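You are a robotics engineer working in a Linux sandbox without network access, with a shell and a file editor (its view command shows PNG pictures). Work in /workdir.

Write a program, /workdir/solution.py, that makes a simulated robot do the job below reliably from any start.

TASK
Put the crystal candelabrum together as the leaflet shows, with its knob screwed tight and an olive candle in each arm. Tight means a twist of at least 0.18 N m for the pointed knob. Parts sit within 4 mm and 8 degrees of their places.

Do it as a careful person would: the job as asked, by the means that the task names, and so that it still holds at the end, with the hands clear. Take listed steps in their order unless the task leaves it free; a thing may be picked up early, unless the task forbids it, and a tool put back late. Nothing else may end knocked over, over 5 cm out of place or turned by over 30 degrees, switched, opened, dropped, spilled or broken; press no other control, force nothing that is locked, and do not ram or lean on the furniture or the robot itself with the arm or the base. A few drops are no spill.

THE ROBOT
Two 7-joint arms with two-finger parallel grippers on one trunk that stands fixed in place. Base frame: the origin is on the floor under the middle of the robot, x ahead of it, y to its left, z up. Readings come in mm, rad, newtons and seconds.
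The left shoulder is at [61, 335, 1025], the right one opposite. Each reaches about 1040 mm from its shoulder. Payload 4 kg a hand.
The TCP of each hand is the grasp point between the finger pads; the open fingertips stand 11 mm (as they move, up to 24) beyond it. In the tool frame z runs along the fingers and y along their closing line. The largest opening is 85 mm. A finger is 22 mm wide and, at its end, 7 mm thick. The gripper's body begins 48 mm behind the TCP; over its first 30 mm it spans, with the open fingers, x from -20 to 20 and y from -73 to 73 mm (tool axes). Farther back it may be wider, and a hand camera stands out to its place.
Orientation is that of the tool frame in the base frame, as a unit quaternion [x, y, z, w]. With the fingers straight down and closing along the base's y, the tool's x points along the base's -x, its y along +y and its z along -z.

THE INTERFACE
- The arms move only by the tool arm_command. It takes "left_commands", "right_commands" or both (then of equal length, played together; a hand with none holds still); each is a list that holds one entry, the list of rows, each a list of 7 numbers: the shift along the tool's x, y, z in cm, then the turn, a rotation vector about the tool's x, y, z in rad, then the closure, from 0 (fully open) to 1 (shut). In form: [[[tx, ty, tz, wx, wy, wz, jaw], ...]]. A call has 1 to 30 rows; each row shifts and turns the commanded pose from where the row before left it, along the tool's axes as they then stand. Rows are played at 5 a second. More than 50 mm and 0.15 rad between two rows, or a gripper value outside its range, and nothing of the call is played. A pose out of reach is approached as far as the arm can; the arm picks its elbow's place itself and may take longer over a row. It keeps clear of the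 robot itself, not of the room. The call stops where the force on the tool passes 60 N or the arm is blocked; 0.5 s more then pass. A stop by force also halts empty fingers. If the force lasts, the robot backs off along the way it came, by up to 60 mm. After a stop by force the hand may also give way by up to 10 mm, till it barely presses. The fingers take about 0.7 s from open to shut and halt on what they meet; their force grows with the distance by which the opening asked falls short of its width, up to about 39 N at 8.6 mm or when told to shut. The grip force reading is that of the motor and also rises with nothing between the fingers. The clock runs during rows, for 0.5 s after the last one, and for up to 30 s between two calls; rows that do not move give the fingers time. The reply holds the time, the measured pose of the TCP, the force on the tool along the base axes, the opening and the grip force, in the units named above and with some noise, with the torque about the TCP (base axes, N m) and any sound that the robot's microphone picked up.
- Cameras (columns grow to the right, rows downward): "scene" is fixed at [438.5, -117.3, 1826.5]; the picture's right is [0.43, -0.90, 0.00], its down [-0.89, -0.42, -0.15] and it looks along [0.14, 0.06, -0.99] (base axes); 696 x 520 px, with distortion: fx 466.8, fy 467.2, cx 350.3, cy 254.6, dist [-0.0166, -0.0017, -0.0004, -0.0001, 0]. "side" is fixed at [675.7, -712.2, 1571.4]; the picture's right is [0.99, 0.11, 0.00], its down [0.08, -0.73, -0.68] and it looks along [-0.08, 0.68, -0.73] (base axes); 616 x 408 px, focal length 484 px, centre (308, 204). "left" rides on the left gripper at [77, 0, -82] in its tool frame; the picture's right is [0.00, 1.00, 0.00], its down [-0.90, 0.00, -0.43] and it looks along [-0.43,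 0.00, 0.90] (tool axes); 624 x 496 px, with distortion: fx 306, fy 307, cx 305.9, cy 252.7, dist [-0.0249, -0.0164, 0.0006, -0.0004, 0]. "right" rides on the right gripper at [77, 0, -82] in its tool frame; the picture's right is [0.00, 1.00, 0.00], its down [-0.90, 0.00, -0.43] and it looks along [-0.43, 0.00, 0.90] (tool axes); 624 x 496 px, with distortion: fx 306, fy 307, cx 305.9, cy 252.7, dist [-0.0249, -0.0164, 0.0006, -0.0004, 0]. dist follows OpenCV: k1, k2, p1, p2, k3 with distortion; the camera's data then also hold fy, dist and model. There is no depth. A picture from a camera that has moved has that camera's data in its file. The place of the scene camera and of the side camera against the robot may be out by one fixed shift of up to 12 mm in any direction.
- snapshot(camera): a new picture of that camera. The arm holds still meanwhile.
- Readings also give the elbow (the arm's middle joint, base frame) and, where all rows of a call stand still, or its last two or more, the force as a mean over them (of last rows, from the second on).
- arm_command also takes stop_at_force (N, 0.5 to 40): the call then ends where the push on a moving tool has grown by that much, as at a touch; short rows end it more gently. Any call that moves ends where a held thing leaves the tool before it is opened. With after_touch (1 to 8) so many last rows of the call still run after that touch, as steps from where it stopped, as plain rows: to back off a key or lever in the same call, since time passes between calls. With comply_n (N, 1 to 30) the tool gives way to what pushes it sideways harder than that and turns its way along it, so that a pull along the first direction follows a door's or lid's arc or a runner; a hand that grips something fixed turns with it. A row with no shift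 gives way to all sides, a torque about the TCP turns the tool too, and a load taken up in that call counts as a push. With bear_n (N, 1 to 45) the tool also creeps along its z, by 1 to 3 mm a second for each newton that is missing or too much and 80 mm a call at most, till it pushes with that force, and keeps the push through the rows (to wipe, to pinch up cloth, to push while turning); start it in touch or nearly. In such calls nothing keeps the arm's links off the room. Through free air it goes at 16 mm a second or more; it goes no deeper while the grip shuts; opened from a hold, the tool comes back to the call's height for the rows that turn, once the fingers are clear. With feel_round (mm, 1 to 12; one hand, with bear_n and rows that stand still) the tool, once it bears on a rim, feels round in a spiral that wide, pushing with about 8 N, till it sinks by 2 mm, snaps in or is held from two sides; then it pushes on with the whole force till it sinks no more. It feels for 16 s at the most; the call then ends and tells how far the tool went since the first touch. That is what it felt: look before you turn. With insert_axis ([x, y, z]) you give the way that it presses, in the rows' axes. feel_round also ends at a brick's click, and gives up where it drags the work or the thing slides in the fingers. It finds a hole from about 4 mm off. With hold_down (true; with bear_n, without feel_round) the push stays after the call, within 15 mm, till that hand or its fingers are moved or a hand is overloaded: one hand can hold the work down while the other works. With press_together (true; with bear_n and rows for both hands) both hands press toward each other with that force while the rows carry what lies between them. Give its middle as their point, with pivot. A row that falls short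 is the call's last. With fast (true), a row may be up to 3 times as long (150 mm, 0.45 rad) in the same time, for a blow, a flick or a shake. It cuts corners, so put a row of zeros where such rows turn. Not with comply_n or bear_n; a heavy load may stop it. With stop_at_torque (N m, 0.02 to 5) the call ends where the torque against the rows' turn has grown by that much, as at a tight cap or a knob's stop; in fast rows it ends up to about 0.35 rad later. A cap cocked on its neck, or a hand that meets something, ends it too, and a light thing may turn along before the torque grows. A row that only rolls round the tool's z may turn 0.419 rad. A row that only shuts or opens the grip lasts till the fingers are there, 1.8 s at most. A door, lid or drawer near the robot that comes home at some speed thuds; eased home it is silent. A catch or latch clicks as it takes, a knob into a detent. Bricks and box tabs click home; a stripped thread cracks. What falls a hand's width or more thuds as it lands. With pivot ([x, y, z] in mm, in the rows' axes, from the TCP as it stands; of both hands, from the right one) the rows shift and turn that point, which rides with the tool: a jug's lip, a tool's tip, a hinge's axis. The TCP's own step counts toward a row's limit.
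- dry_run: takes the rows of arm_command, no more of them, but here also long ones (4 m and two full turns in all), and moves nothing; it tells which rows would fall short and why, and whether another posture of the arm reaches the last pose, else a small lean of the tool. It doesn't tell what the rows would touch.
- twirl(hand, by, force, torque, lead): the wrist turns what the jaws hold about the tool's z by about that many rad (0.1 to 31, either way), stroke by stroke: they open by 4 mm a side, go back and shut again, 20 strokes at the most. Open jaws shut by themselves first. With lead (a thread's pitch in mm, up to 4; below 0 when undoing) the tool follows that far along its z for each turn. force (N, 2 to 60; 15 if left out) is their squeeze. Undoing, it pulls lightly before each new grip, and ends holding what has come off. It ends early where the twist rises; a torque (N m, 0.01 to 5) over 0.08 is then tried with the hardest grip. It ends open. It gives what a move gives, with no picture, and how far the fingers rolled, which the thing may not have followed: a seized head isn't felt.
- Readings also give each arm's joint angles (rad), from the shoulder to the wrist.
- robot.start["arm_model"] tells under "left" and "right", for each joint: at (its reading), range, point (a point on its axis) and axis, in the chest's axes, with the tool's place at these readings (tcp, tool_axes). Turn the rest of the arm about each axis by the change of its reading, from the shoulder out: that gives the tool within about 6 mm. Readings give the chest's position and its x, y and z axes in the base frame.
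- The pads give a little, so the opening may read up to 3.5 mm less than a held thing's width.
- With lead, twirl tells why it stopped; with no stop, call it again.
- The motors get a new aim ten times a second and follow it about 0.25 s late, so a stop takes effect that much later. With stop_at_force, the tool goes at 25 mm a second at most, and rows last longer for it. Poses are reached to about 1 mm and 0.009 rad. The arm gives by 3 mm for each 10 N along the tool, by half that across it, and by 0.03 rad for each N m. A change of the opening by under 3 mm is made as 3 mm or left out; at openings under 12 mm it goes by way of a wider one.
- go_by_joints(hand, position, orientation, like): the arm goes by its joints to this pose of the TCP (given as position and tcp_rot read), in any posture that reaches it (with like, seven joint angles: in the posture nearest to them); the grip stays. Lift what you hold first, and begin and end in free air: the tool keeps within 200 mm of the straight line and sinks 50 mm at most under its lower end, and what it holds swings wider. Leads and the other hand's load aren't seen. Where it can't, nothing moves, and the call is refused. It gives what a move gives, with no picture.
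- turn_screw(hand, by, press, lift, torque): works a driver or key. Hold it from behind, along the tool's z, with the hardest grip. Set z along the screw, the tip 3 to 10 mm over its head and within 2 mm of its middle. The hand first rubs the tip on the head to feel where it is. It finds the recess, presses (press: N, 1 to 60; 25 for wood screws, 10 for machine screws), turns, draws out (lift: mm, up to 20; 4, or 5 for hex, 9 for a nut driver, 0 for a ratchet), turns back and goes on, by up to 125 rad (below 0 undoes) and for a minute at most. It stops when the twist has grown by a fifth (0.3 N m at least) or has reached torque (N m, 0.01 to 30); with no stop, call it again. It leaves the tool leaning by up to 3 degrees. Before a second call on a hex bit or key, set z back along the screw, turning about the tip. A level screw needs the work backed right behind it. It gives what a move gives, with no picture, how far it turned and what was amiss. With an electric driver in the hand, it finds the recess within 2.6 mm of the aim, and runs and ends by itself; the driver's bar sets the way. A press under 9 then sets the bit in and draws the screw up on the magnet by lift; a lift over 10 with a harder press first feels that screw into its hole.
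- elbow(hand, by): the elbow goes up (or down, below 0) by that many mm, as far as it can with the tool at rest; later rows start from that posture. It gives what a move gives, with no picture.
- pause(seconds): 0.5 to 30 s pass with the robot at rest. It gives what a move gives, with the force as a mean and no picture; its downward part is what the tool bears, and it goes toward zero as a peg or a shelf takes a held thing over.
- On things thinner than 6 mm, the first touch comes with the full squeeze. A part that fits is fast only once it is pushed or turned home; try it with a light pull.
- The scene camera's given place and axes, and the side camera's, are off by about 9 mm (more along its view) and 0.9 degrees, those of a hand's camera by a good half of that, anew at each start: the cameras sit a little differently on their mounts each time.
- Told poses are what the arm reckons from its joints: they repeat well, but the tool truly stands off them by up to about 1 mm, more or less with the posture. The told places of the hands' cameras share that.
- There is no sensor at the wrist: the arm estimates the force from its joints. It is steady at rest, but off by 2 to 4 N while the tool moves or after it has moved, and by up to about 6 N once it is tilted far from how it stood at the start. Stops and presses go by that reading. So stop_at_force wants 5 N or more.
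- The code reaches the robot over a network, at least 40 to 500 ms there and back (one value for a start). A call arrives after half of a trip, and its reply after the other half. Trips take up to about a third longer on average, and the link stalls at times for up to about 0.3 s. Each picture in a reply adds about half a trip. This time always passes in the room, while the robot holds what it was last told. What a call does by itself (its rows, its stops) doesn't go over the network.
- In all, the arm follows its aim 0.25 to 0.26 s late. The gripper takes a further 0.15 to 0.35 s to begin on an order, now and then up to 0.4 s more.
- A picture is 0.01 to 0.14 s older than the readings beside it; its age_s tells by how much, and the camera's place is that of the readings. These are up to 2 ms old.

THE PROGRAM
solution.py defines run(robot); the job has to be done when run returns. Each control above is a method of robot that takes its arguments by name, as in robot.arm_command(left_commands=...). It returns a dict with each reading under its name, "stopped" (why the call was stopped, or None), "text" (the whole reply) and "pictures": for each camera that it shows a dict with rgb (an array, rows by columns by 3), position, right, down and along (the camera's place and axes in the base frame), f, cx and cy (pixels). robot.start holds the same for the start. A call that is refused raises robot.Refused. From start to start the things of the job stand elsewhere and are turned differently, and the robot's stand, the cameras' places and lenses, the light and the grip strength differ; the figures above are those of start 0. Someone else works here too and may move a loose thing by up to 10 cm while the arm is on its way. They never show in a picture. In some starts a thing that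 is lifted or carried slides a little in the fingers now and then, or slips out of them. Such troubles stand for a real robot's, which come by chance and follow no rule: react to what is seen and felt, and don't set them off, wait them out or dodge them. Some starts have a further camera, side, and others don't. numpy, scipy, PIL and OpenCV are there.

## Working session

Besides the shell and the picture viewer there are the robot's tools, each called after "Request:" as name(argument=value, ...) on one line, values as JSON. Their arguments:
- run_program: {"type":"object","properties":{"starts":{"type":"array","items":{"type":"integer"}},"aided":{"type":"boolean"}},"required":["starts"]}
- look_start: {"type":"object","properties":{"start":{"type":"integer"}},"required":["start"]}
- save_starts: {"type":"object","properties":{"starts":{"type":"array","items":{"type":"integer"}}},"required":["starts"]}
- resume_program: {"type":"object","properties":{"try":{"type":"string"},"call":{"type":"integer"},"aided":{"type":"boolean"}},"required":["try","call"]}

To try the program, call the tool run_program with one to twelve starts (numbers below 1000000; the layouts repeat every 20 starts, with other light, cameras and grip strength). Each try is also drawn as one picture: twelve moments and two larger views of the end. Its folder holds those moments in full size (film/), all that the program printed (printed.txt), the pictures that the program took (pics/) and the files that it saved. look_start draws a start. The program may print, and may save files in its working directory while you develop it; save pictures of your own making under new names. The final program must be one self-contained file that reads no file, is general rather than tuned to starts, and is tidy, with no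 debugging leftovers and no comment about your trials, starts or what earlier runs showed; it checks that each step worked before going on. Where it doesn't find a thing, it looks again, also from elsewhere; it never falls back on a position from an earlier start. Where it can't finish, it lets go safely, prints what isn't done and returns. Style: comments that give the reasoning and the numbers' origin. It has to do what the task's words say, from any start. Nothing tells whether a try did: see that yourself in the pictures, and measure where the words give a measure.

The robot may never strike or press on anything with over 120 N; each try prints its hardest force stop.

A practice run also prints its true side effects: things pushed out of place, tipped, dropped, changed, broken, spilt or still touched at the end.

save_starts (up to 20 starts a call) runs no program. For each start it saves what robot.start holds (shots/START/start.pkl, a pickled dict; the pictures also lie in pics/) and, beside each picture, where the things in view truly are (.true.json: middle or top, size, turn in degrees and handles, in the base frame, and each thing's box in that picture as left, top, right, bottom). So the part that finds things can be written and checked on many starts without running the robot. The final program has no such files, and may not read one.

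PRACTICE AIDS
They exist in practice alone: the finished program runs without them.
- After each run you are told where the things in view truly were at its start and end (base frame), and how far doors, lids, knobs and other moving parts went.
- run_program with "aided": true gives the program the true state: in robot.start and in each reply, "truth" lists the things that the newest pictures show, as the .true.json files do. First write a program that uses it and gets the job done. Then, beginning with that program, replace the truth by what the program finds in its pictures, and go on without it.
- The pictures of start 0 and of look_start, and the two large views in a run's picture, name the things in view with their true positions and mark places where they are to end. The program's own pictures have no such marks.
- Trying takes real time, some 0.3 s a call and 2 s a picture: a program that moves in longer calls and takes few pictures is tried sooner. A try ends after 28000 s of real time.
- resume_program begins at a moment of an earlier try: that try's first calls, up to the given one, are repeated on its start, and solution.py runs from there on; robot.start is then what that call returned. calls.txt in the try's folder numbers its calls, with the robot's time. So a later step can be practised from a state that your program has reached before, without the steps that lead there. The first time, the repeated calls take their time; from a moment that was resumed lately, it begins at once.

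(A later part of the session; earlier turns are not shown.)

```bash
cd /workdir; wc -l src/*.py; cat src/a_core.py
```

```text
  397 src/a_core.py
  107 src/b_parts.py
  153 src/c_hand.py
  327 src/d_find.py
  131 src/e_plan.py
  171 src/f_bench.py
  444 src/g_job.py
 1730 total
import heapq
import itertools
from copy import copy
from dataclasses import dataclass, replace
from functools import cache, cached_property

import cv2
import numpy as np
from scipy import ndimage
from scipy.spatial import ConvexHull
from scipy.spatial.transform import Rotation

UP = np.array([0.0, 0.0, 1.0])


# ---------------------------------------------------------------- poses (4 x 4, mm and degrees)

def pose(xyz=(0, 0, 0), yaw=0.0, pitch=0.0, roll=0.0):
    T = np.eye(4)
    T[:3, :3] = Rotation.from_euler("ZYX", [yaw, pitch, roll], degrees=True).as_matrix()
    T[:3, 3] = xyz
    return T


def step(d):
    """The small motion d: a shift d[:3] and a rotation vector d[3:]."""
    T = np.eye(4)
    T[:3, :3] = cv2.Rodrigues(np.radians(np.asarray(d[3:6], float)))[0]
    T[:3, 3] = d[:3]
    return T


def inverse(T):
    out = np.eye(4)
    out[:3, :3] = T[:3, :3].T
    out[:3, 3] = -T[:3, :3].T @ T[:3, 3]
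    return out


def apply(T, points):
    return np.asarray(points, float) @ T[:3, :3].T + T[:3, 3]


def shifted(T, by):
    T = T.copy()
    T[:3, 3] += by
    return T


def about(point, motion):
    """The same motion, but turning about this point."""
    return shifted(motion, point - motion[:3, :3] @ point)


def heading(vector):
    return np.degrees(np.arctan2(vector[1], vector[0]))


def angle_between(a, b):
    return np.degrees(np.arccos(np.clip(np.dot(a, b) / np.linalg.norm(a) / np.linalg.norm(b), -1, 1)))


def wrap(angle, period=360.0):
    return (angle + period / 2) % period - period / 2


def ramp(value, zero, one):
    return np.clip((value - zero) / (one - zero), 0, 1)


def lattice(*axes):
    return np.stack(np.meshgrid(*axes, indexing="ij"), -1)


def disc(radius):
    return cv2.getStructuringElement(cv2.MORPH_ELLIPSE, (2 * round(radius) + 1,) * 2)


# ---------------------------------------------------------------- shapes

def circle(radius, z, sides=24):
    a = np.arange(sides) * 2 * np.pi / sides
    return np.c_[radius * np.cos(a), radius * np.sin(a), np.full(sides, float(z))]


def lathe(*profile, sides=24):
    """Corners of a turned solid with the given (radius, height) outline."""
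    return np.vstack([circle(r, z, sides) for r, z in profile])


def box(xs, ys, zs):
    return np.array(list(itertools.product(xs, ys, zs)), float)


def oblong(x, y, half_x, half_y, z):
    return np.array([[x + a * half_x, y + b * half_y, z] for a, b in ((-1, -1), (1, -1), (1, 1), (-1, 1))])


def tube(path, radius):
    """One solid for each stretch of a bent rod that runs through these (x, z)."""
    ball = lathe(*[(radius * np.cos(a), radius * np.sin(a)) for a in np.radians([-80, -50, -17, 17, 50, 80])], sides=10)
    return [np.vstack([ball + (a[0], 0, a[1]), ball + (b[0], 0, b[1])]) for a, b in zip(path, path[1:])]


class Shape:
    """A union of convex solids, with points along every edge that a picture may show.

    `lines` are closed outlines on upward faces, such as the mouths of holes. With a `colour`, only edges of that
    colour are taken for its own."""

    def __init__(self, solids, lines=(), spacing=2.0, colour=None):
        self.solids, self.colour = [np.asarray(s, float) for s in solids], colour
        self.corners = np.vstack(self.solids)
        hulls = [ConvexHull(s) for s in self.solids]
        self.faces = [np.unique(h.equations.round(4), axis=0) for h in hulls]
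        rows = []

        def add(a, b, n1, n2, sharp, own=None):
            count = max(1, round(np.linalg.norm(b - a) / spacing))
            points = a + (b - a) * ((np.arange(count) + 0.5) / count)[:, None]
            if own is not None:  # an edge that runs into another of the solids is no edge
                sides = [self.depth(points + 0.3 * u - 0.05 * v, skip=own) for u, v in ((n1, n2), (n2, n1))]
                points = points[np.maximum(*sides) < 0]
            rows.extend([*p, *(b - a) / np.linalg.norm(b - a), *n1, *n2, sharp] for p in points)

        for own, hull in enumerate(hulls):
            normals = hull.equations[:, :3]
            for i, (triangle, neighbours) in enumerate(zip(hull.simplices, hull.neighbors)):
                for k, j in enumerate(neighbours):
                    bend = normals[i] @ normals[j]
                    if i < j and bend < 0.9999:
                        add(*hull.points[np.delete(triangle, k)], normals[i], normals[j], bend < 0.6, own)
        for line in lines:
            for a, b in zip(line, np.roll(line, -1, axis=0)):
                add(a, b, UP, UP, True)
        rows = np.array(rows)
        self.points, self.tangents, self.n1, self.n2 = np.split(rows[:, :12], 4, axis=1)
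        self.sharp = rows[:, 12] > 0

    @cached_property
    def filling(self):
        """Points that fill the shape evenly."""
        low, high = self.corners.min(axis=0), self.corners.max(axis=0)
        pitch = np.prod(high - low) ** (1 / 3) / 9
        points = lattice(*[np.arange(a + pitch / 2, b, pitch) for a, b in zip(low, high)]).reshape(-1, 3)
        return points[self.depth(points) > 0]

    @cached_property
    def middle(self):
        return self.filling.mean(axis=0)

    def depth(self, points, skip=None):
        """How deep the points lie in the shape; outside, roughly minus their distance."""
        depth = np.full(len(points), -np.inf)
        for i, faces in enumerate(self.faces):
            if i != skip:
                depth = np.maximum(depth, -(points @ faces[:, :3].T + faces[:, 3]).max(axis=1))
        return depth

    def hides(self, eye, points):
        """Which lines of sight from the eye to the points pass through the shape."""
        hidden = np.zeros(len(points), bool)
        for faces in self.faces:
            height = faces[:, :3] @ eye + faces[:, 3] + 0.05
            rate = (points - eye) @ faces[:, :3].T
            with np.errstate(divide="ignore", invalid="ignore"):
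                crossing = -height / rate
            enter = np.where(rate < 0, crossing, 0).max(axis=1)
            leave = np.where(rate > 0, crossing, 1).min(axis=1)
            hidden |= enter < np.minimum(leave, 0.999)
        return hidden

    def edges(self, eye):
        """Points and tangents of the outline and of the sharp edges that face the eye."""
        sight = eye - self.points
        a, b = (np.einsum("ij,ij->i", n, sight) > 0 for n in (self.n1, self.n2))
        shown = np.flatnonzero((a != b) | (a & self.sharp))
        if len(self.solids) > 1:
            shown = shown[~self.hides(eye, self.points[shown])]
        return self.points[shown], self.tangents[shown]


# ---------------------------------------------------------------- the gripper

FULL_GAP = 85.3


def fingertip(gap):
    """How far the fingertips stand beyond the TCP: they swing on links, from 11 mm to 24.4 mm."""
    return np.interp(gap, [0, 21, 31, 42, 53, 64, 75, FULL_GAP], [24.4, 24.3, 23.6, 22.4, 20.7, 18.3, 15.1, 11.0])


def finger_solids(gap):
    tip, inner = fingertip(gap), gap / 2
    solids = [box((-21, 21), (-45, 45), (-95, -47))]
    for s in (-1, 1):
        solids.append(box((-11, 11), (s * inner, s * (inner + 7.5)), (tip - 38, tip)))
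        solids.append(np.vstack([box((-14, 14), (s * (inner + 0.5), s * (inner + 21)), (tip - 62, tip - 40)),
                                 box((-14, 14), (s * (inner + 7), s * (inner + 14)), (tip - 34,))]))
        solids.append(np.vstack([box((-20, 20), (s * (inner + 12), s * (inner + 26)), (tip - 44,)),
                                 box((-20, 20), (s * 10, s * max(64, inner + 33)), (-80,))]))
    return solids


@cache
def gripper_points(gap):
    """Points all over the hand, 7 mm apart at most."""
    shape = Shape(finger_solids(gap) + [
        lathe((38, -230), (38, -100), sides=12),  # body
        box((-58, -35), (-18, 18), (-123, -85)),  # plug
        box((66, 98), (-16, 16), (-116, -84)),  # camera
        box((30, 82), (-16, 16), (-130, -100)),  # its bracket
        box((0, 80), (-50, 50), (-175, -140))], spacing=4)  # the white housing above it
    points = lattice(*[np.arange(a, b, 7.0) for a, b in zip(shape.corners.min(0), shape.corners.max(0))]).reshape(-1, 3)
    return np.vstack([shape.corners, shape.points, points[abs(shape.depth(points) - 3.5) <= 3.5]])


class PadSides:
    """The outlines of the pads' light sides, which face the camera: a ruler right where things are held."""

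    colour = None

    def __init__(self, gap):
        near, far, ys = fingertip(gap) - 38.5, fingertip(gap) - 3.9, gap / 2 + np.array([1.65, 6.85])
        rows = [(11, y, z, 0, 0, 1) for y in ys for z in np.arange(near + 1, far, 1.5)]
        rows += [(11, y, z, 0, 1, 0) for y in ys.mean() + np.array([-1.7, 0, 1.7]) for z in (near, far)]
        self.rows = np.vstack([rows, np.array(rows) * (1, -1, 1, 1, 1, 1)])

    def edges(self, eye):
        return self.rows[:, :3], self.rows[:, 3:]


# ---------------------------------------------------------------- pictures

FAINT = 4.0  # levels per pixel: a gentler slope is mostly grain or the mat's pattern
COLOURS = BRASS, OLIVE, GLASS, PALE, BLUE = range(5)  # wood counts as brass


def camera_pose(picture):
    T = np.eye(4)
    u, _, vt = np.linalg.svd(np.array([picture["right"], picture["down"], picture["along"]], float).T)
    T[:3, :3], T[:3, 3] = u @ vt, picture["position"]
    return T


def sample(image, uv):
    """Values of the image at the points uv (... x 2), interpolated."""
    flat = np.clip(uv, -9, 9999).reshape(-1, 2).astype(np.float32)
    grid = np.resize(flat, (len(flat) // 512 + 1, 512, 2))  # remap takes no long rows
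    values = cv2.remap(image, grid, None, cv2.INTER_LINEAR, borderMode=cv2.BORDER_CONSTANT)
    return values.reshape(-1, *image.shape[2:])[:len(flat)].reshape(uv.shape[:-1] + image.shape[2:])


class View:
    """One picture of a hand's camera, with the pose of the tool that took it."""

    def __init__(self, hand, picture):
        self.hand, self.gap = hand, hand.gap
        self.tool = camera_pose(picture) @ inverse(hand.told_mount)
        self.tool[:3, 3] = hand.at[:3, 3]
        self.focal = np.array([picture["f"], picture.get("fy", picture["f"])], float)
        self.centre = np.array([picture["cx"], picture["cy"]], float)
        self.distortion = np.array(picture.get("dist", [0] * 5), float)
        self.rgb = cv2.GaussianBlur(np.asarray(picture["rgb"], np.float32), (0, 0), 0.7)

    def forget(self):
        """Drops what was worked out with an older estimate of the camera's mount."""
        for name in ("free", "colours"):
            vars(self).pop(name, None)

    @property
    def camera(self):
        return self.tool @ self.hand.mount

    def pixels(self, q):
        """Picture positions of points in the camera's axes."""
        depth = np.maximum(q[..., 2], 1.0)
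        x, y = q[..., 0] / depth, q[..., 1] / depth
        k1, k2, p1, p2, k3 = self.distortion
        r = np.minimum(x * x + y * y, 2.2)  # beyond the picture's corners the polynomial folds back
        g = 1 + r * (k1 + r * (k2 + r * k3))
        u = x * g + 2 * p1 * x * y + p2 * (r + 2 * x * x)
        v = y * g + 2 * p2 * x * y + p1 * (r + 2 * y * y)
        return np.stack([u, v], -1) * self.focal + self.centre

    def project(self, points):
        return self.pixels(apply(inverse(self.camera), points))

    @cached_property
    def free(self):
        """1 where the picture is not filled by the hand's own fingers."""
        fingers = np.zeros(self.rgb.shape[:2], np.uint8)
        for solid in finger_solids(self.gap):
            outline = np.clip(self.pixels(apply(inverse(self.hand.mount), solid)), -3000, 3000)
            cv2.fillConvexPoly(fingers, cv2.convexHull(outline.round().astype(np.int32)), 1)
        fingers = cv2.dilate(fingers, disc(2 if self.hand.calibrated else 12))
        return np.pad(1 - fingers[4:-4, 4:-4], 4)

    @cached_property
    def tensor(self):
        """The products xx, xy and yy of the colour gradient."""
        gx, gy = (cv2.Sobel(self.rgb, cv2.CV_32F, *d, scale=1 / 8) for d in ((1, 0), (0, 1)))
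        return np.stack([(gx * gx).sum(2), (gx * gy).sum(2), (gy * gy).sum(2)], -1)

    @cached_property
    def colours(self):
        """How much each pixel looks like each of COLOURS, from 0 to 255.

        Logarithms of colour ratios hardly change with the light. Red to blue is -0.3 for the mat, 0.1 to 0.3 for
        plinth and table, and over 0.55 for wood, brass and wax; green to red is 0 for wax, -0.2 or less for the others.
        Glass has no colour: it shows as fine edges on the mat that belong to nothing else."""
        r, g, b = np.log(self.rgb + 4).transpose(2, 0, 1)
        brightness = self.rgb.mean(axis=2)
        yellow = ramp(r - b, 0.3, 0.5)
        olive = yellow * ramp(g - r, -0.13, -0.06) * ramp(brightness, 190, 150)
        pale = ramp(brightness, 90, 125) * (1 - yellow)
        opaque = cv2.dilate(np.maximum(cv2.erode(pale, disc(3)), cv2.erode(yellow, disc(1))), disc(7))
        glitter = ramp(np.sqrt(self.tensor[..., 0] + self.tensor[..., 2]) / (brightness + 20), 0.015, 0.06)
        maps = [yellow - olive, olive, glitter * (1 - opaque), pale, ramp(r - b, -0.03, -0.18)]
        return [(255 * m * self.free).round().astype(np.uint8) for m in maps]

    def tint(self, colour, uv):
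        return sample(self.colours[colour], uv) / np.float32(255)

    def edges(self, shape, T, behind=(), masked=True):
        """Visible edge points of a shape at T in the camera's axes, with their pixels, normals and weights.

        `behind` lists what may stand in front of it, as (shape, pose in the base frame)."""
        points, tangents = shape.edges(inverse(T)[:3, 3])
        uv = self.pixels(apply(T, points))
        along = self.pixels(apply(T, points + tangents)) - uv
        length = np.linalg.norm(along, axis=1)
        depth = apply(T, points)[:, 2]
        weight = ramp(length * depth / self.focal[0], 0.1, 0.6)  # points crowd on an edge that is seen end-on
        shown = (weight > 0) & (depth > 20)
        if masked:
            shown &= sample(self.free, uv) > 0
        for other, at in behind:
            to_other = inverse(at) @ self.camera
            shown[shown] = ~other.hides(to_other[:3, 3], apply(to_other @ T, points[shown]))
        return points[shown], uv[shown], along[shown, ::-1] * (1, -1) / length[shown, None], weight[shown]

    def bounds(self, colour, uv, normals):
        """1 where this colour ends across the edges, down to 0.1 where it doesn't. No colour ends anywhere."""
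        if colour is None:
            return 1.0
        change = self.tint(colour, uv + 2.5 * normals) - self.tint(colour, uv - 2.5 * normals)
        return 0.1 + 0.9 * ramp(abs(change), 0, 0.3)

    def nearest_edges(self, uv, normals, reach, colour):
        """Offsets along the normals to the best colour edge within reach (px), and its slope."""
        t = np.arange(-reach - 1, reach + 1.01, 0.5)
        across = uv[:, None] + normals[:, None] * t[:, None]
        profile = sample(self.rgb, across)
        slope = np.linalg.norm(profile[:, 2:] - profile[:, :-2], axis=2)
        left, mid, right = slope[:, :-2], slope[:, 1:-1], slope[:, 2:]
        strength = mid * ((mid >= left) & (mid > right)) * self.bounds(colour, across[:, 2:-2], normals[:, None])
        best = np.arange(len(uv)), (np.sqrt(strength) * np.exp(-0.5 * (t[2:-2] / reach) ** 2)).argmax(axis=1)
        left, mid, right = left[best], mid[best], right[best]
        offset = t[2:-2][best[1]] + 0.25 * (left - right) / np.minimum(left - 2 * mid + right, -1e-6)
        return np.clip(offset, -reach - 1, reach + 1), strength[best]

    def edge_match(self, uv, normals, colour):
        """From -1 to 1: how much more the picture changes across the edges than along them."""
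        J = sample(self.tensor, uv)
        nx, ny = normals[..., 0], normals[..., 1]
        across = J[..., 0] * nx * nx + 2 * J[..., 1] * nx * ny + J[..., 2] * ny * ny
        total = J[..., 0] + J[..., 2]
        return (2 * across - total) / (total + FAINT ** 2) * self.bounds(colour, uv, normals)


def fit_edges(items, spread, reaches):
    """Parameters x, each near 0 within its `spread`, that lay the shapes' edges on the pictures' edges.

    An item is (view, shape, x -> pose in the camera's axes, what hides it, whether the fingers do)."""
    spread = np.asarray(spread, float)
    x, free = np.zeros(len(spread)), np.flatnonzero(spread)
    for reach in reaches:
        errors, slopes, weights = [], [], []
        for view, shape, place, behind, masked in items:
            points, uv, normals, weight = view.edges(shape, place(x), behind, masked)
            if len(points):
                offset, strength = view.nearest_edges(uv, normals, reach, shape.colour)
                moved = [view.pixels(apply(place(x + 0.01 * e), points)) - uv for e in np.eye(len(x))[free]]
                errors.append(offset)
                slopes.append(np.einsum("kij,ij->ik", np.array(moved), normals) / 0.01)
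                weights.append(weight * strength ** 2 / (strength ** 2 + FAINT ** 2))
        if not errors:
            break
        error, J, weight = np.concatenate(errors), np.vstack(slopes), np.concatenate(weights)
        # Neighbouring points err together, so each counts as a measurement of 1 px only.
        prior, dx = spread[free] ** -2.0, np.zeros(len(free))
        for _ in range(5):
            w = weight / (1 + ((error - J @ dx) / max(0.5, reach / 3)) ** 2)
            dx = np.linalg.solve(J.T @ (J * w[:, None]) + np.diag(prior), J.T @ (w * error) - prior * x[free])
        x[free] += dx
    return x
```

```bash
cd /workdir; cat src/b_parts.py src/c_hand.py
```

```text
# ---------------------------------------------------------------- the kit
# All sizes were measured in close pictures. Each part has its origin in the middle of its underside and z along
# its axis; the base's origin lies on the mat.

def lying(height, roll=0.0, pitch=90.0):
    """The pose of a part on its side, rolled so that one pair of its flats stands upright."""
    return pose((0, 0, height), pitch=pitch) @ pose(yaw=roll)


def every(period, first=0.0):
    return tuple(np.arange(first, 360, period))


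@dataclass(eq=False)
class Grip:
    """A way to hold a part between the pads. They go on flats: squeezed across its corners, a part turns by itself."""
    point: tuple  # what goes between the pads
    width: float  # finger gap with the part held
    opening: float  # finger gap for getting round it
    flats: tuple = (0, 180)  # directions of the closing line about the part's axis
    floor: float = -np.inf  # the fingertips stay above this level of the part
    endwise: bool = False  # the closing line runs along the axis instead
    aside: float = 0.0  # how far the point lies off the middle of the pads


@dataclass(eq=False)
class Kind:
    name: str
    count: int
    shape: Shape
    colour: int
    sharpness: float  # its usual edge score in pictures; glass has the faintest edges
    period: float  # it looks the same when turned by this much about its axis
    tilt: float  # the tool's tilt at which the camera sees best where the part goes
    travel: float  # how far it slides from first touch to its seat
    room: float  # by how much it may be off to the side and still go in
    grip: Grip  # for putting it in
    laid: np.ndarray  # its pose over the mat as it is laid out
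    fallen: tuple = ()  # its other poses of rest
    other_grips: tuple = ()
    stand: Shape = None  # what holds it as it is laid out

    @cached_property
    def spare_grips(self):
        """For getting it out of a tight spot: with the fingers barely open, and also near the edge of the pads."""
        return [replace(grip, opening=grip.width + 9, aside=aside)
                for grip in (self.grip, *self.other_grips) for aside in (0, -7, 7)]

    def rest(self, index):
        """One of its poses of rest, with its middle over the origin."""
        T = (self.laid, *self.fallen)[index]
        return shifted(T, -apply(T, self.shape.middle) * (1, 1, 0))


BASE = Shape([box((-55, 55), (-55, 55), (0, 18)), lathe((45, 18), (45, 19), (16, 36), sides=48),
              box((-4, 4), (-4, 4), (36, 145)), lathe((2.5, 145), (2.5, 158.5))], spacing=3)
BLOCK = Shape([box((-13, 13), (-13, 13), (0, 22))])  # the wooden stands on the mat
PIN, PEG = Shape([lathe((5, 0), (5, 12))]), Shape([lathe((9, 0), (9, 4))])
SLOT_RADIUS, CUP_RADIUS = 21.5, 65.6  # stem to slot, and tenon to cup
FLANGE, CUP_FLOOR, CUP_RIM = 46.0, 49.0, 71.0  # levels of an arm
CUP_SOLIDS = [lathe((10.4, FLANGE), (9.5, CUP_RIM)), lathe((15, FLANGE - 2.5), (15, FLANGE - 0.5))]
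CUP = Shape(CUP_SOLIDS, [circle(6.8, CUP_RIM)], spacing=1.2)

LARGE_BEAD = Kind(
    "large bead", 1, Shape([lathe((15, 0), (24, 15), (24, 37), (15, 52), sides=8)]), GLASS, sharpness=0.4,
    period=45, tilt=30, travel=122.5, room=2, grip=Grip((0, 0, 27), 44.3, 66, every(45, 22.5), floor=2), laid=pose(),
    fallen=(lying(22.2, 22.5),), other_grips=(Grip((0, 0, 26), 52, 64, endwise=True),), stand=PIN)
SMALL_BEAD = Kind(
    "small bead", 1, Shape([lathe((10.4, 0), (16.5, 10.5), (16.5, 25.5), (10.4, 36), sides=8)]), GLASS, sharpness=0.4,
    period=45, tilt=20, travel=48.5, room=2, grip=Grip((0, 0, 18), 30.3, 52, every(45, 22.5), floor=2), laid=pose(),
    fallen=(lying(15.2, 22.5),), other_grips=(Grip((0, 0, 18), 36, 48, endwise=True),), stand=PIN)
HUB = Kind(
    "hub", 1, Shape([box((-29, 29), (-11, 11), (0, 22)), box((-11, 11), (-29, 29), (0, 22))],
                    [oblong(0, 0, 4.45, 4.45, 22)] + [oblong(s * SLOT_RADIUS, 0, 4.8, 2.7, 22) for s in (-1, 1)]
                    + [oblong(0, s * SLOT_RADIUS, 2.7, 4.8, 22) for s in (-1, 1)], spacing=1.5), BRASS, sharpness=0.7,
    period=90, tilt=25, travel=70.5, room=1.5, grip=Grip((0, 0, 12), 58, 76, every(90), floor=2), laid=pose(),
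    fallen=(lying(29),),
    other_grips=tuple(Grip(apply(pose(yaw=a), (23, 0, 12)), 22, 40, (a + 90, a + 270)) for a in every(90)))
KNOB = Kind(
    "knob", 1, Shape([lathe((13.5, 0), (13.5, 16), (0.4, 36), sides=12)]), BRASS, sharpness=0.55,
    period=30, tilt=0, travel=6.5, room=1, grip=Grip((0, 0, 12), 26.2, 46, every(30, 15), floor=2.5), laid=pose(),
    fallen=(lying(13.0, 15), lying(19.8, 15, 123)), other_grips=(Grip((0, 0, 8), 26.2, 35, every(30, 15)),))
# The cup looks round, but between the pads it has eight flats. Those nearest to the arm's plane bear a push best.
ARM = Kind(
    "arm", 4, Shape([solid + (CUP_RADIUS, 0, 0) for solid in CUP_SOLIDS]
                    + [box((-4.3, 4.3), (-2.3, 2.3), (0, 19.3)), box((-4.4, 5.1), (-4.1, 4.1), (19.3, 25.8))]
                    + tube([(0.8, 24.2), (14.5, 29.5), (22.2, 25.6), (40, 11.5), (54.8, 11.4), (65.2, 21.8),
                            (CUP_RADIUS, 41)], 3.4), [circle(6.8, CUP_RIM) + (CUP_RADIUS, 0, 0)]), BRASS, sharpness=0.7,
    period=360, tilt=10, travel=19.3, room=1.2,
    grip=Grip((CUP_RADIUS, 0, 58), 19.2, 42, every(180, 22.5) + every(180, 157.5), floor=FLANGE + 2),
    laid=pose((0, 0, 3.2), pitch=2.7),  # it sags by the play of its tenon
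    fallen=tuple(pose((0, 0, 3), pitch=5.5, roll=s * 67) for s in (-1, 1)),
    other_grips=(Grip((CUP_RADIUS, 0, 58), 19.2, 42, every(180, 67.5) + every(180, 112.5)), Grip((0, 0, 10), 8.6, 24)),
    stand=BLOCK)
RING = Kind(
    "ring", 4, Shape([lathe((16.6, 0), (24.3, 7.5), (24.3, 10), sides=12)], [circle(11.9, 10, 12)]), GLASS,
    sharpness=0.33, period=30, tilt=10, travel=CUP_RIM - FLANGE, room=1.5,
    grip=Grip((0, 0, 5), 47.2, 66, every(30, 15), floor=1.5), laid=pose(), stand=PEG)
CANDLE = Kind(
    "candle", 4, Shape([lathe((6.5, 0), (6.5, 108), (1.8, 125), sides=48), lathe((0.7, 125), (0.7, 131), sides=8)],
                       colour=OLIVE), OLIVE, sharpness=0.4,
    period=15, tilt=12, travel=CUP_RIM - CUP_FLOOR, room=1, grip=Grip((0, 0, 85), 12.9, 36, every(30), floor=30),
    laid=pose(), fallen=(lying(6.5),), other_grips=tuple(Grip((0, 0, z), 12.9, 26, every(30)) for z in (20, 55)),
    stand=BLOCK)
KINDS = (LARGE_BEAD, HUB, SMALL_BEAD, KNOB, ARM, RING, CANDLE)  # in the leaflet's order


# ---------------------------------------------------------------- moving a hand

DOWN = np.diag([-1.0, 1.0, -1.0, 1.0])
WRIST = 309.5  # from the TCP back to the middle of the wrist, in the arm's model
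REACH = 722.0  # from the shoulder to the middle of the wrist: 735 mm with the elbow straight


class Mishap(Exception):
    """A step went wrong in a way that a new look and another attempt may mend."""


def tool_pose(xyz, yaw, tilt=0.0, lean=0.0):
    """Fingers down. At yaw 0 the camera is on the robot's side; a positive tilt raises it."""
    return pose(xyz, yaw, tilt, lean) @ DOWN


def tool_angles(T):
    """Yaw, tilt and lean of a pose of the tool."""
    return np.degrees([np.arctan2(-T[1, 0], -T[0, 0]), np.arcsin(np.clip(T[2, 0], -1, 1)),
                       np.arctan2(T[2, 1], -T[2, 2])])


class Hand:
    def __init__(self, robot, side):
        self.robot, self.side, self.sign = robot, side, 1 if side == "left" else -1
        self.shoulder = np.add(robot.start["chest position"], (61, 335 * self.sign, 0))
        self.offset = np.zeros(3)  # makes both arms' readings agree at the base; they differ by a millimetre or two
        self.read(robot.start)
        self.asked_gap = FULL_GAP
        self.mount = self.told_mount = inverse(self.at) @ camera_pose(robot.start["pictures"][side])
        self.calibrated = False

    def read(self, reply):
        def own(name):
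            return reply[f"{self.side}_{name}"]

        self.at = pose(own("position") + self.offset)
        self.at[:3, :3] = Rotation.from_quat(own("tcp_rot")).as_matrix()
        self.gap = own("finger_gap")
        # The last joint turns by less than a full circle, so its reading tells which way round the hand is wound.
        forearm = heading(self.at[:3, 3] - WRIST * self.at[:3, 2] - own("elbow"))
        self.winding = forearm + self.sign * (180 - np.degrees(own("joint angles")[6]))
        return reply["stopped"]

    def look(self):
        view = View(self, self.robot.snapshot(camera=self.side)["pictures"][self.side])
        self.at = view.tool.copy()  # the camera's axes are told more finely than the tool's
        return view

    def extension(self, T):
        return np.linalg.norm(T[:3, 3] - WRIST * T[:3, 2] - self.shoulder)

    def mid_yaw(self, T):
        """The yaw at which the last joint is in the middle of its range, near this pose."""
        return heading(T[:3, 3] - WRIST * T[:3, 2] - self.shoulder) + self.sign * 175

    def angles(self, T):
        """Yaw, tilt and lean, with the yaw counted the way that the last joint can get there."""
        yaw, tilt, lean = tool_angles(T)
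        middle = self.winding if T is self.at else self.mid_yaw(T)
        return np.array([middle + wrap(yaw - middle), tilt, lean])

    def strain(self, T):
        """0 for a pose that is easy to take, more near the arm's limits, and infinite beyond them."""
        reach, twist = self.extension(T), abs(self.angles(T)[0] - self.mid_yaw(T))
        if reach > REACH or twist > 155:
            return np.inf
        across = -self.sign * T[1, 3]  # far over on the other side it comes near the parked hand
        return 3 * (ramp(reach, REACH - 35, REACH) + ramp(twist, 125, 155) + ramp(across, 100, 220))

    def eased(self, T):
        """The pose, leaning toward the shoulder as far as it takes to keep the wrist within reach."""
        axis = np.cross(UP, self.shoulder - T[:3, 3])
        nudge = about(T[:3, 3], step([0, 0, 0, *0.5 * axis / np.linalg.norm(axis)]))
        for _ in range(30):
            if self.extension(T) < REACH + 4:
                break
            T = nudge @ T
        return T

    def between(self, start, end, stride, turn=8.0):
        """Poses that lead from start to end in steps of about so many mm and degrees."""
        a, b = (np.r_[T[:3, 3], self.angles(T)] for T in (start, end))
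        if abs(wrap(b[3] - a[3])) < 10:  # a small correction never goes the long way round
            b[3] = a[3] + wrap(b[3] - a[3])
        count = int(np.ceil(max(np.linalg.norm(b[:3] - a[:3]) / stride, np.linalg.norm(b[3:] - a[3:]) / turn, 1)))
        return [self.eased(tool_pose(q[:3], *q[3:])) for q in np.linspace(a, b, count + 1)[1:]]

    def rows(self, poses, longest=1.0):
        """Rows from the first of these poses through the others. A row may be 50 mm and 0.15 rad long."""
        rows, closure = [], float(np.clip(1 - self.asked_gap / FULL_GAP, 0, 1))
        for change in (inverse(a) @ b for a, b in zip(poses, poses[1:])):
            shift, turn = change[:3, 3], Rotation.from_matrix(change[:3, :3]).as_rotvec()
            count = 1 + int(max(np.linalg.norm(shift) / 49, np.linalg.norm(turn) / 0.148) / longest)
            for k in range(count):
                turned_shift = Rotation.from_rotvec(-turn * k / count).apply(shift)
                rows.append([*(np.r_[turned_shift / 10, turn] / count).tolist(), closure])
        return rows

    def play(self, poses, start=None, **options):
        """Goes through the poses; returns why the robot stopped on the way, if it did.

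        Rows count from the robot's last aim. Reckoning them from the pose as read makes up for any lag; but while the
        hand presses on something, that would double the force, and the last aim has to be given as `start`."""
        rows = self.rows([self.at if start is None else start] + poses)
        for i in range(0, len(rows), 30):
            stopped = self.read(self.robot.arm_command(**{f"{self.side}_commands": [rows[i:i + 30]]}, **options))
            if stopped:
                return stopped
        return None

    def move(self, *corners, stride=45.0):
        """Goes through free air by way of these poses. A row of rest at each keeps the arm from cutting the corner."""
        for _ in range(2):
            poses = []
            for start, end in zip((self.at, *corners), corners):
                poses += self.between(start, end, stride)
                poses.append(poses[-1])
            stopped = self.play(poses + poses[-1:])
            error = inverse(poses[-1]) @ self.at
            distance = np.linalg.norm(error[:3, 3])
            if not stopped and distance < 5 and np.trace(error[:3, :3]) > 2.995:  # 4 degrees
                return
            if stopped or distance > 30:
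                break
            corners = corners[-1:]
        raise Mishap(stopped or f"the {self.side} hand fell short of its aim by {distance:.0f} mm")

    def can_pass(self, corners):
        poses = [T for a, b in zip((self.at, *corners), corners) for T in self.between(a, b, 200, 50)]
        rows = self.rows([self.at] + poses, longest=np.inf)[:30]
        return "short" not in self.robot.dry_run(**{f"{self.side}_commands": [rows]})["text"]

    def push(self, poses, force, start=None):
        """Goes through the poses; tells whether a touch with this force ended the way."""
        stopped = self.play(poses, start, stop_at_force=force)
        if stopped and "left the tool" in stopped:
            raise Mishap(stopped)
        return bool(stopped)

    def feel(self, axis):
        """Presses along the axis and feels round for the way in."""
        self.play([self.at] * 2, bear_n=8, feel_round=3, insert_axis=(axis @ self.at[:3, :3]).tolist())

    def set_gap(self, gap):
        self.asked_gap = gap
        self.play([self.at])
        self.play([self.at])

    def holds(self, grip):
        return self.asked_gap == 0 and abs(self.gap - grip.width) < 3.5
```

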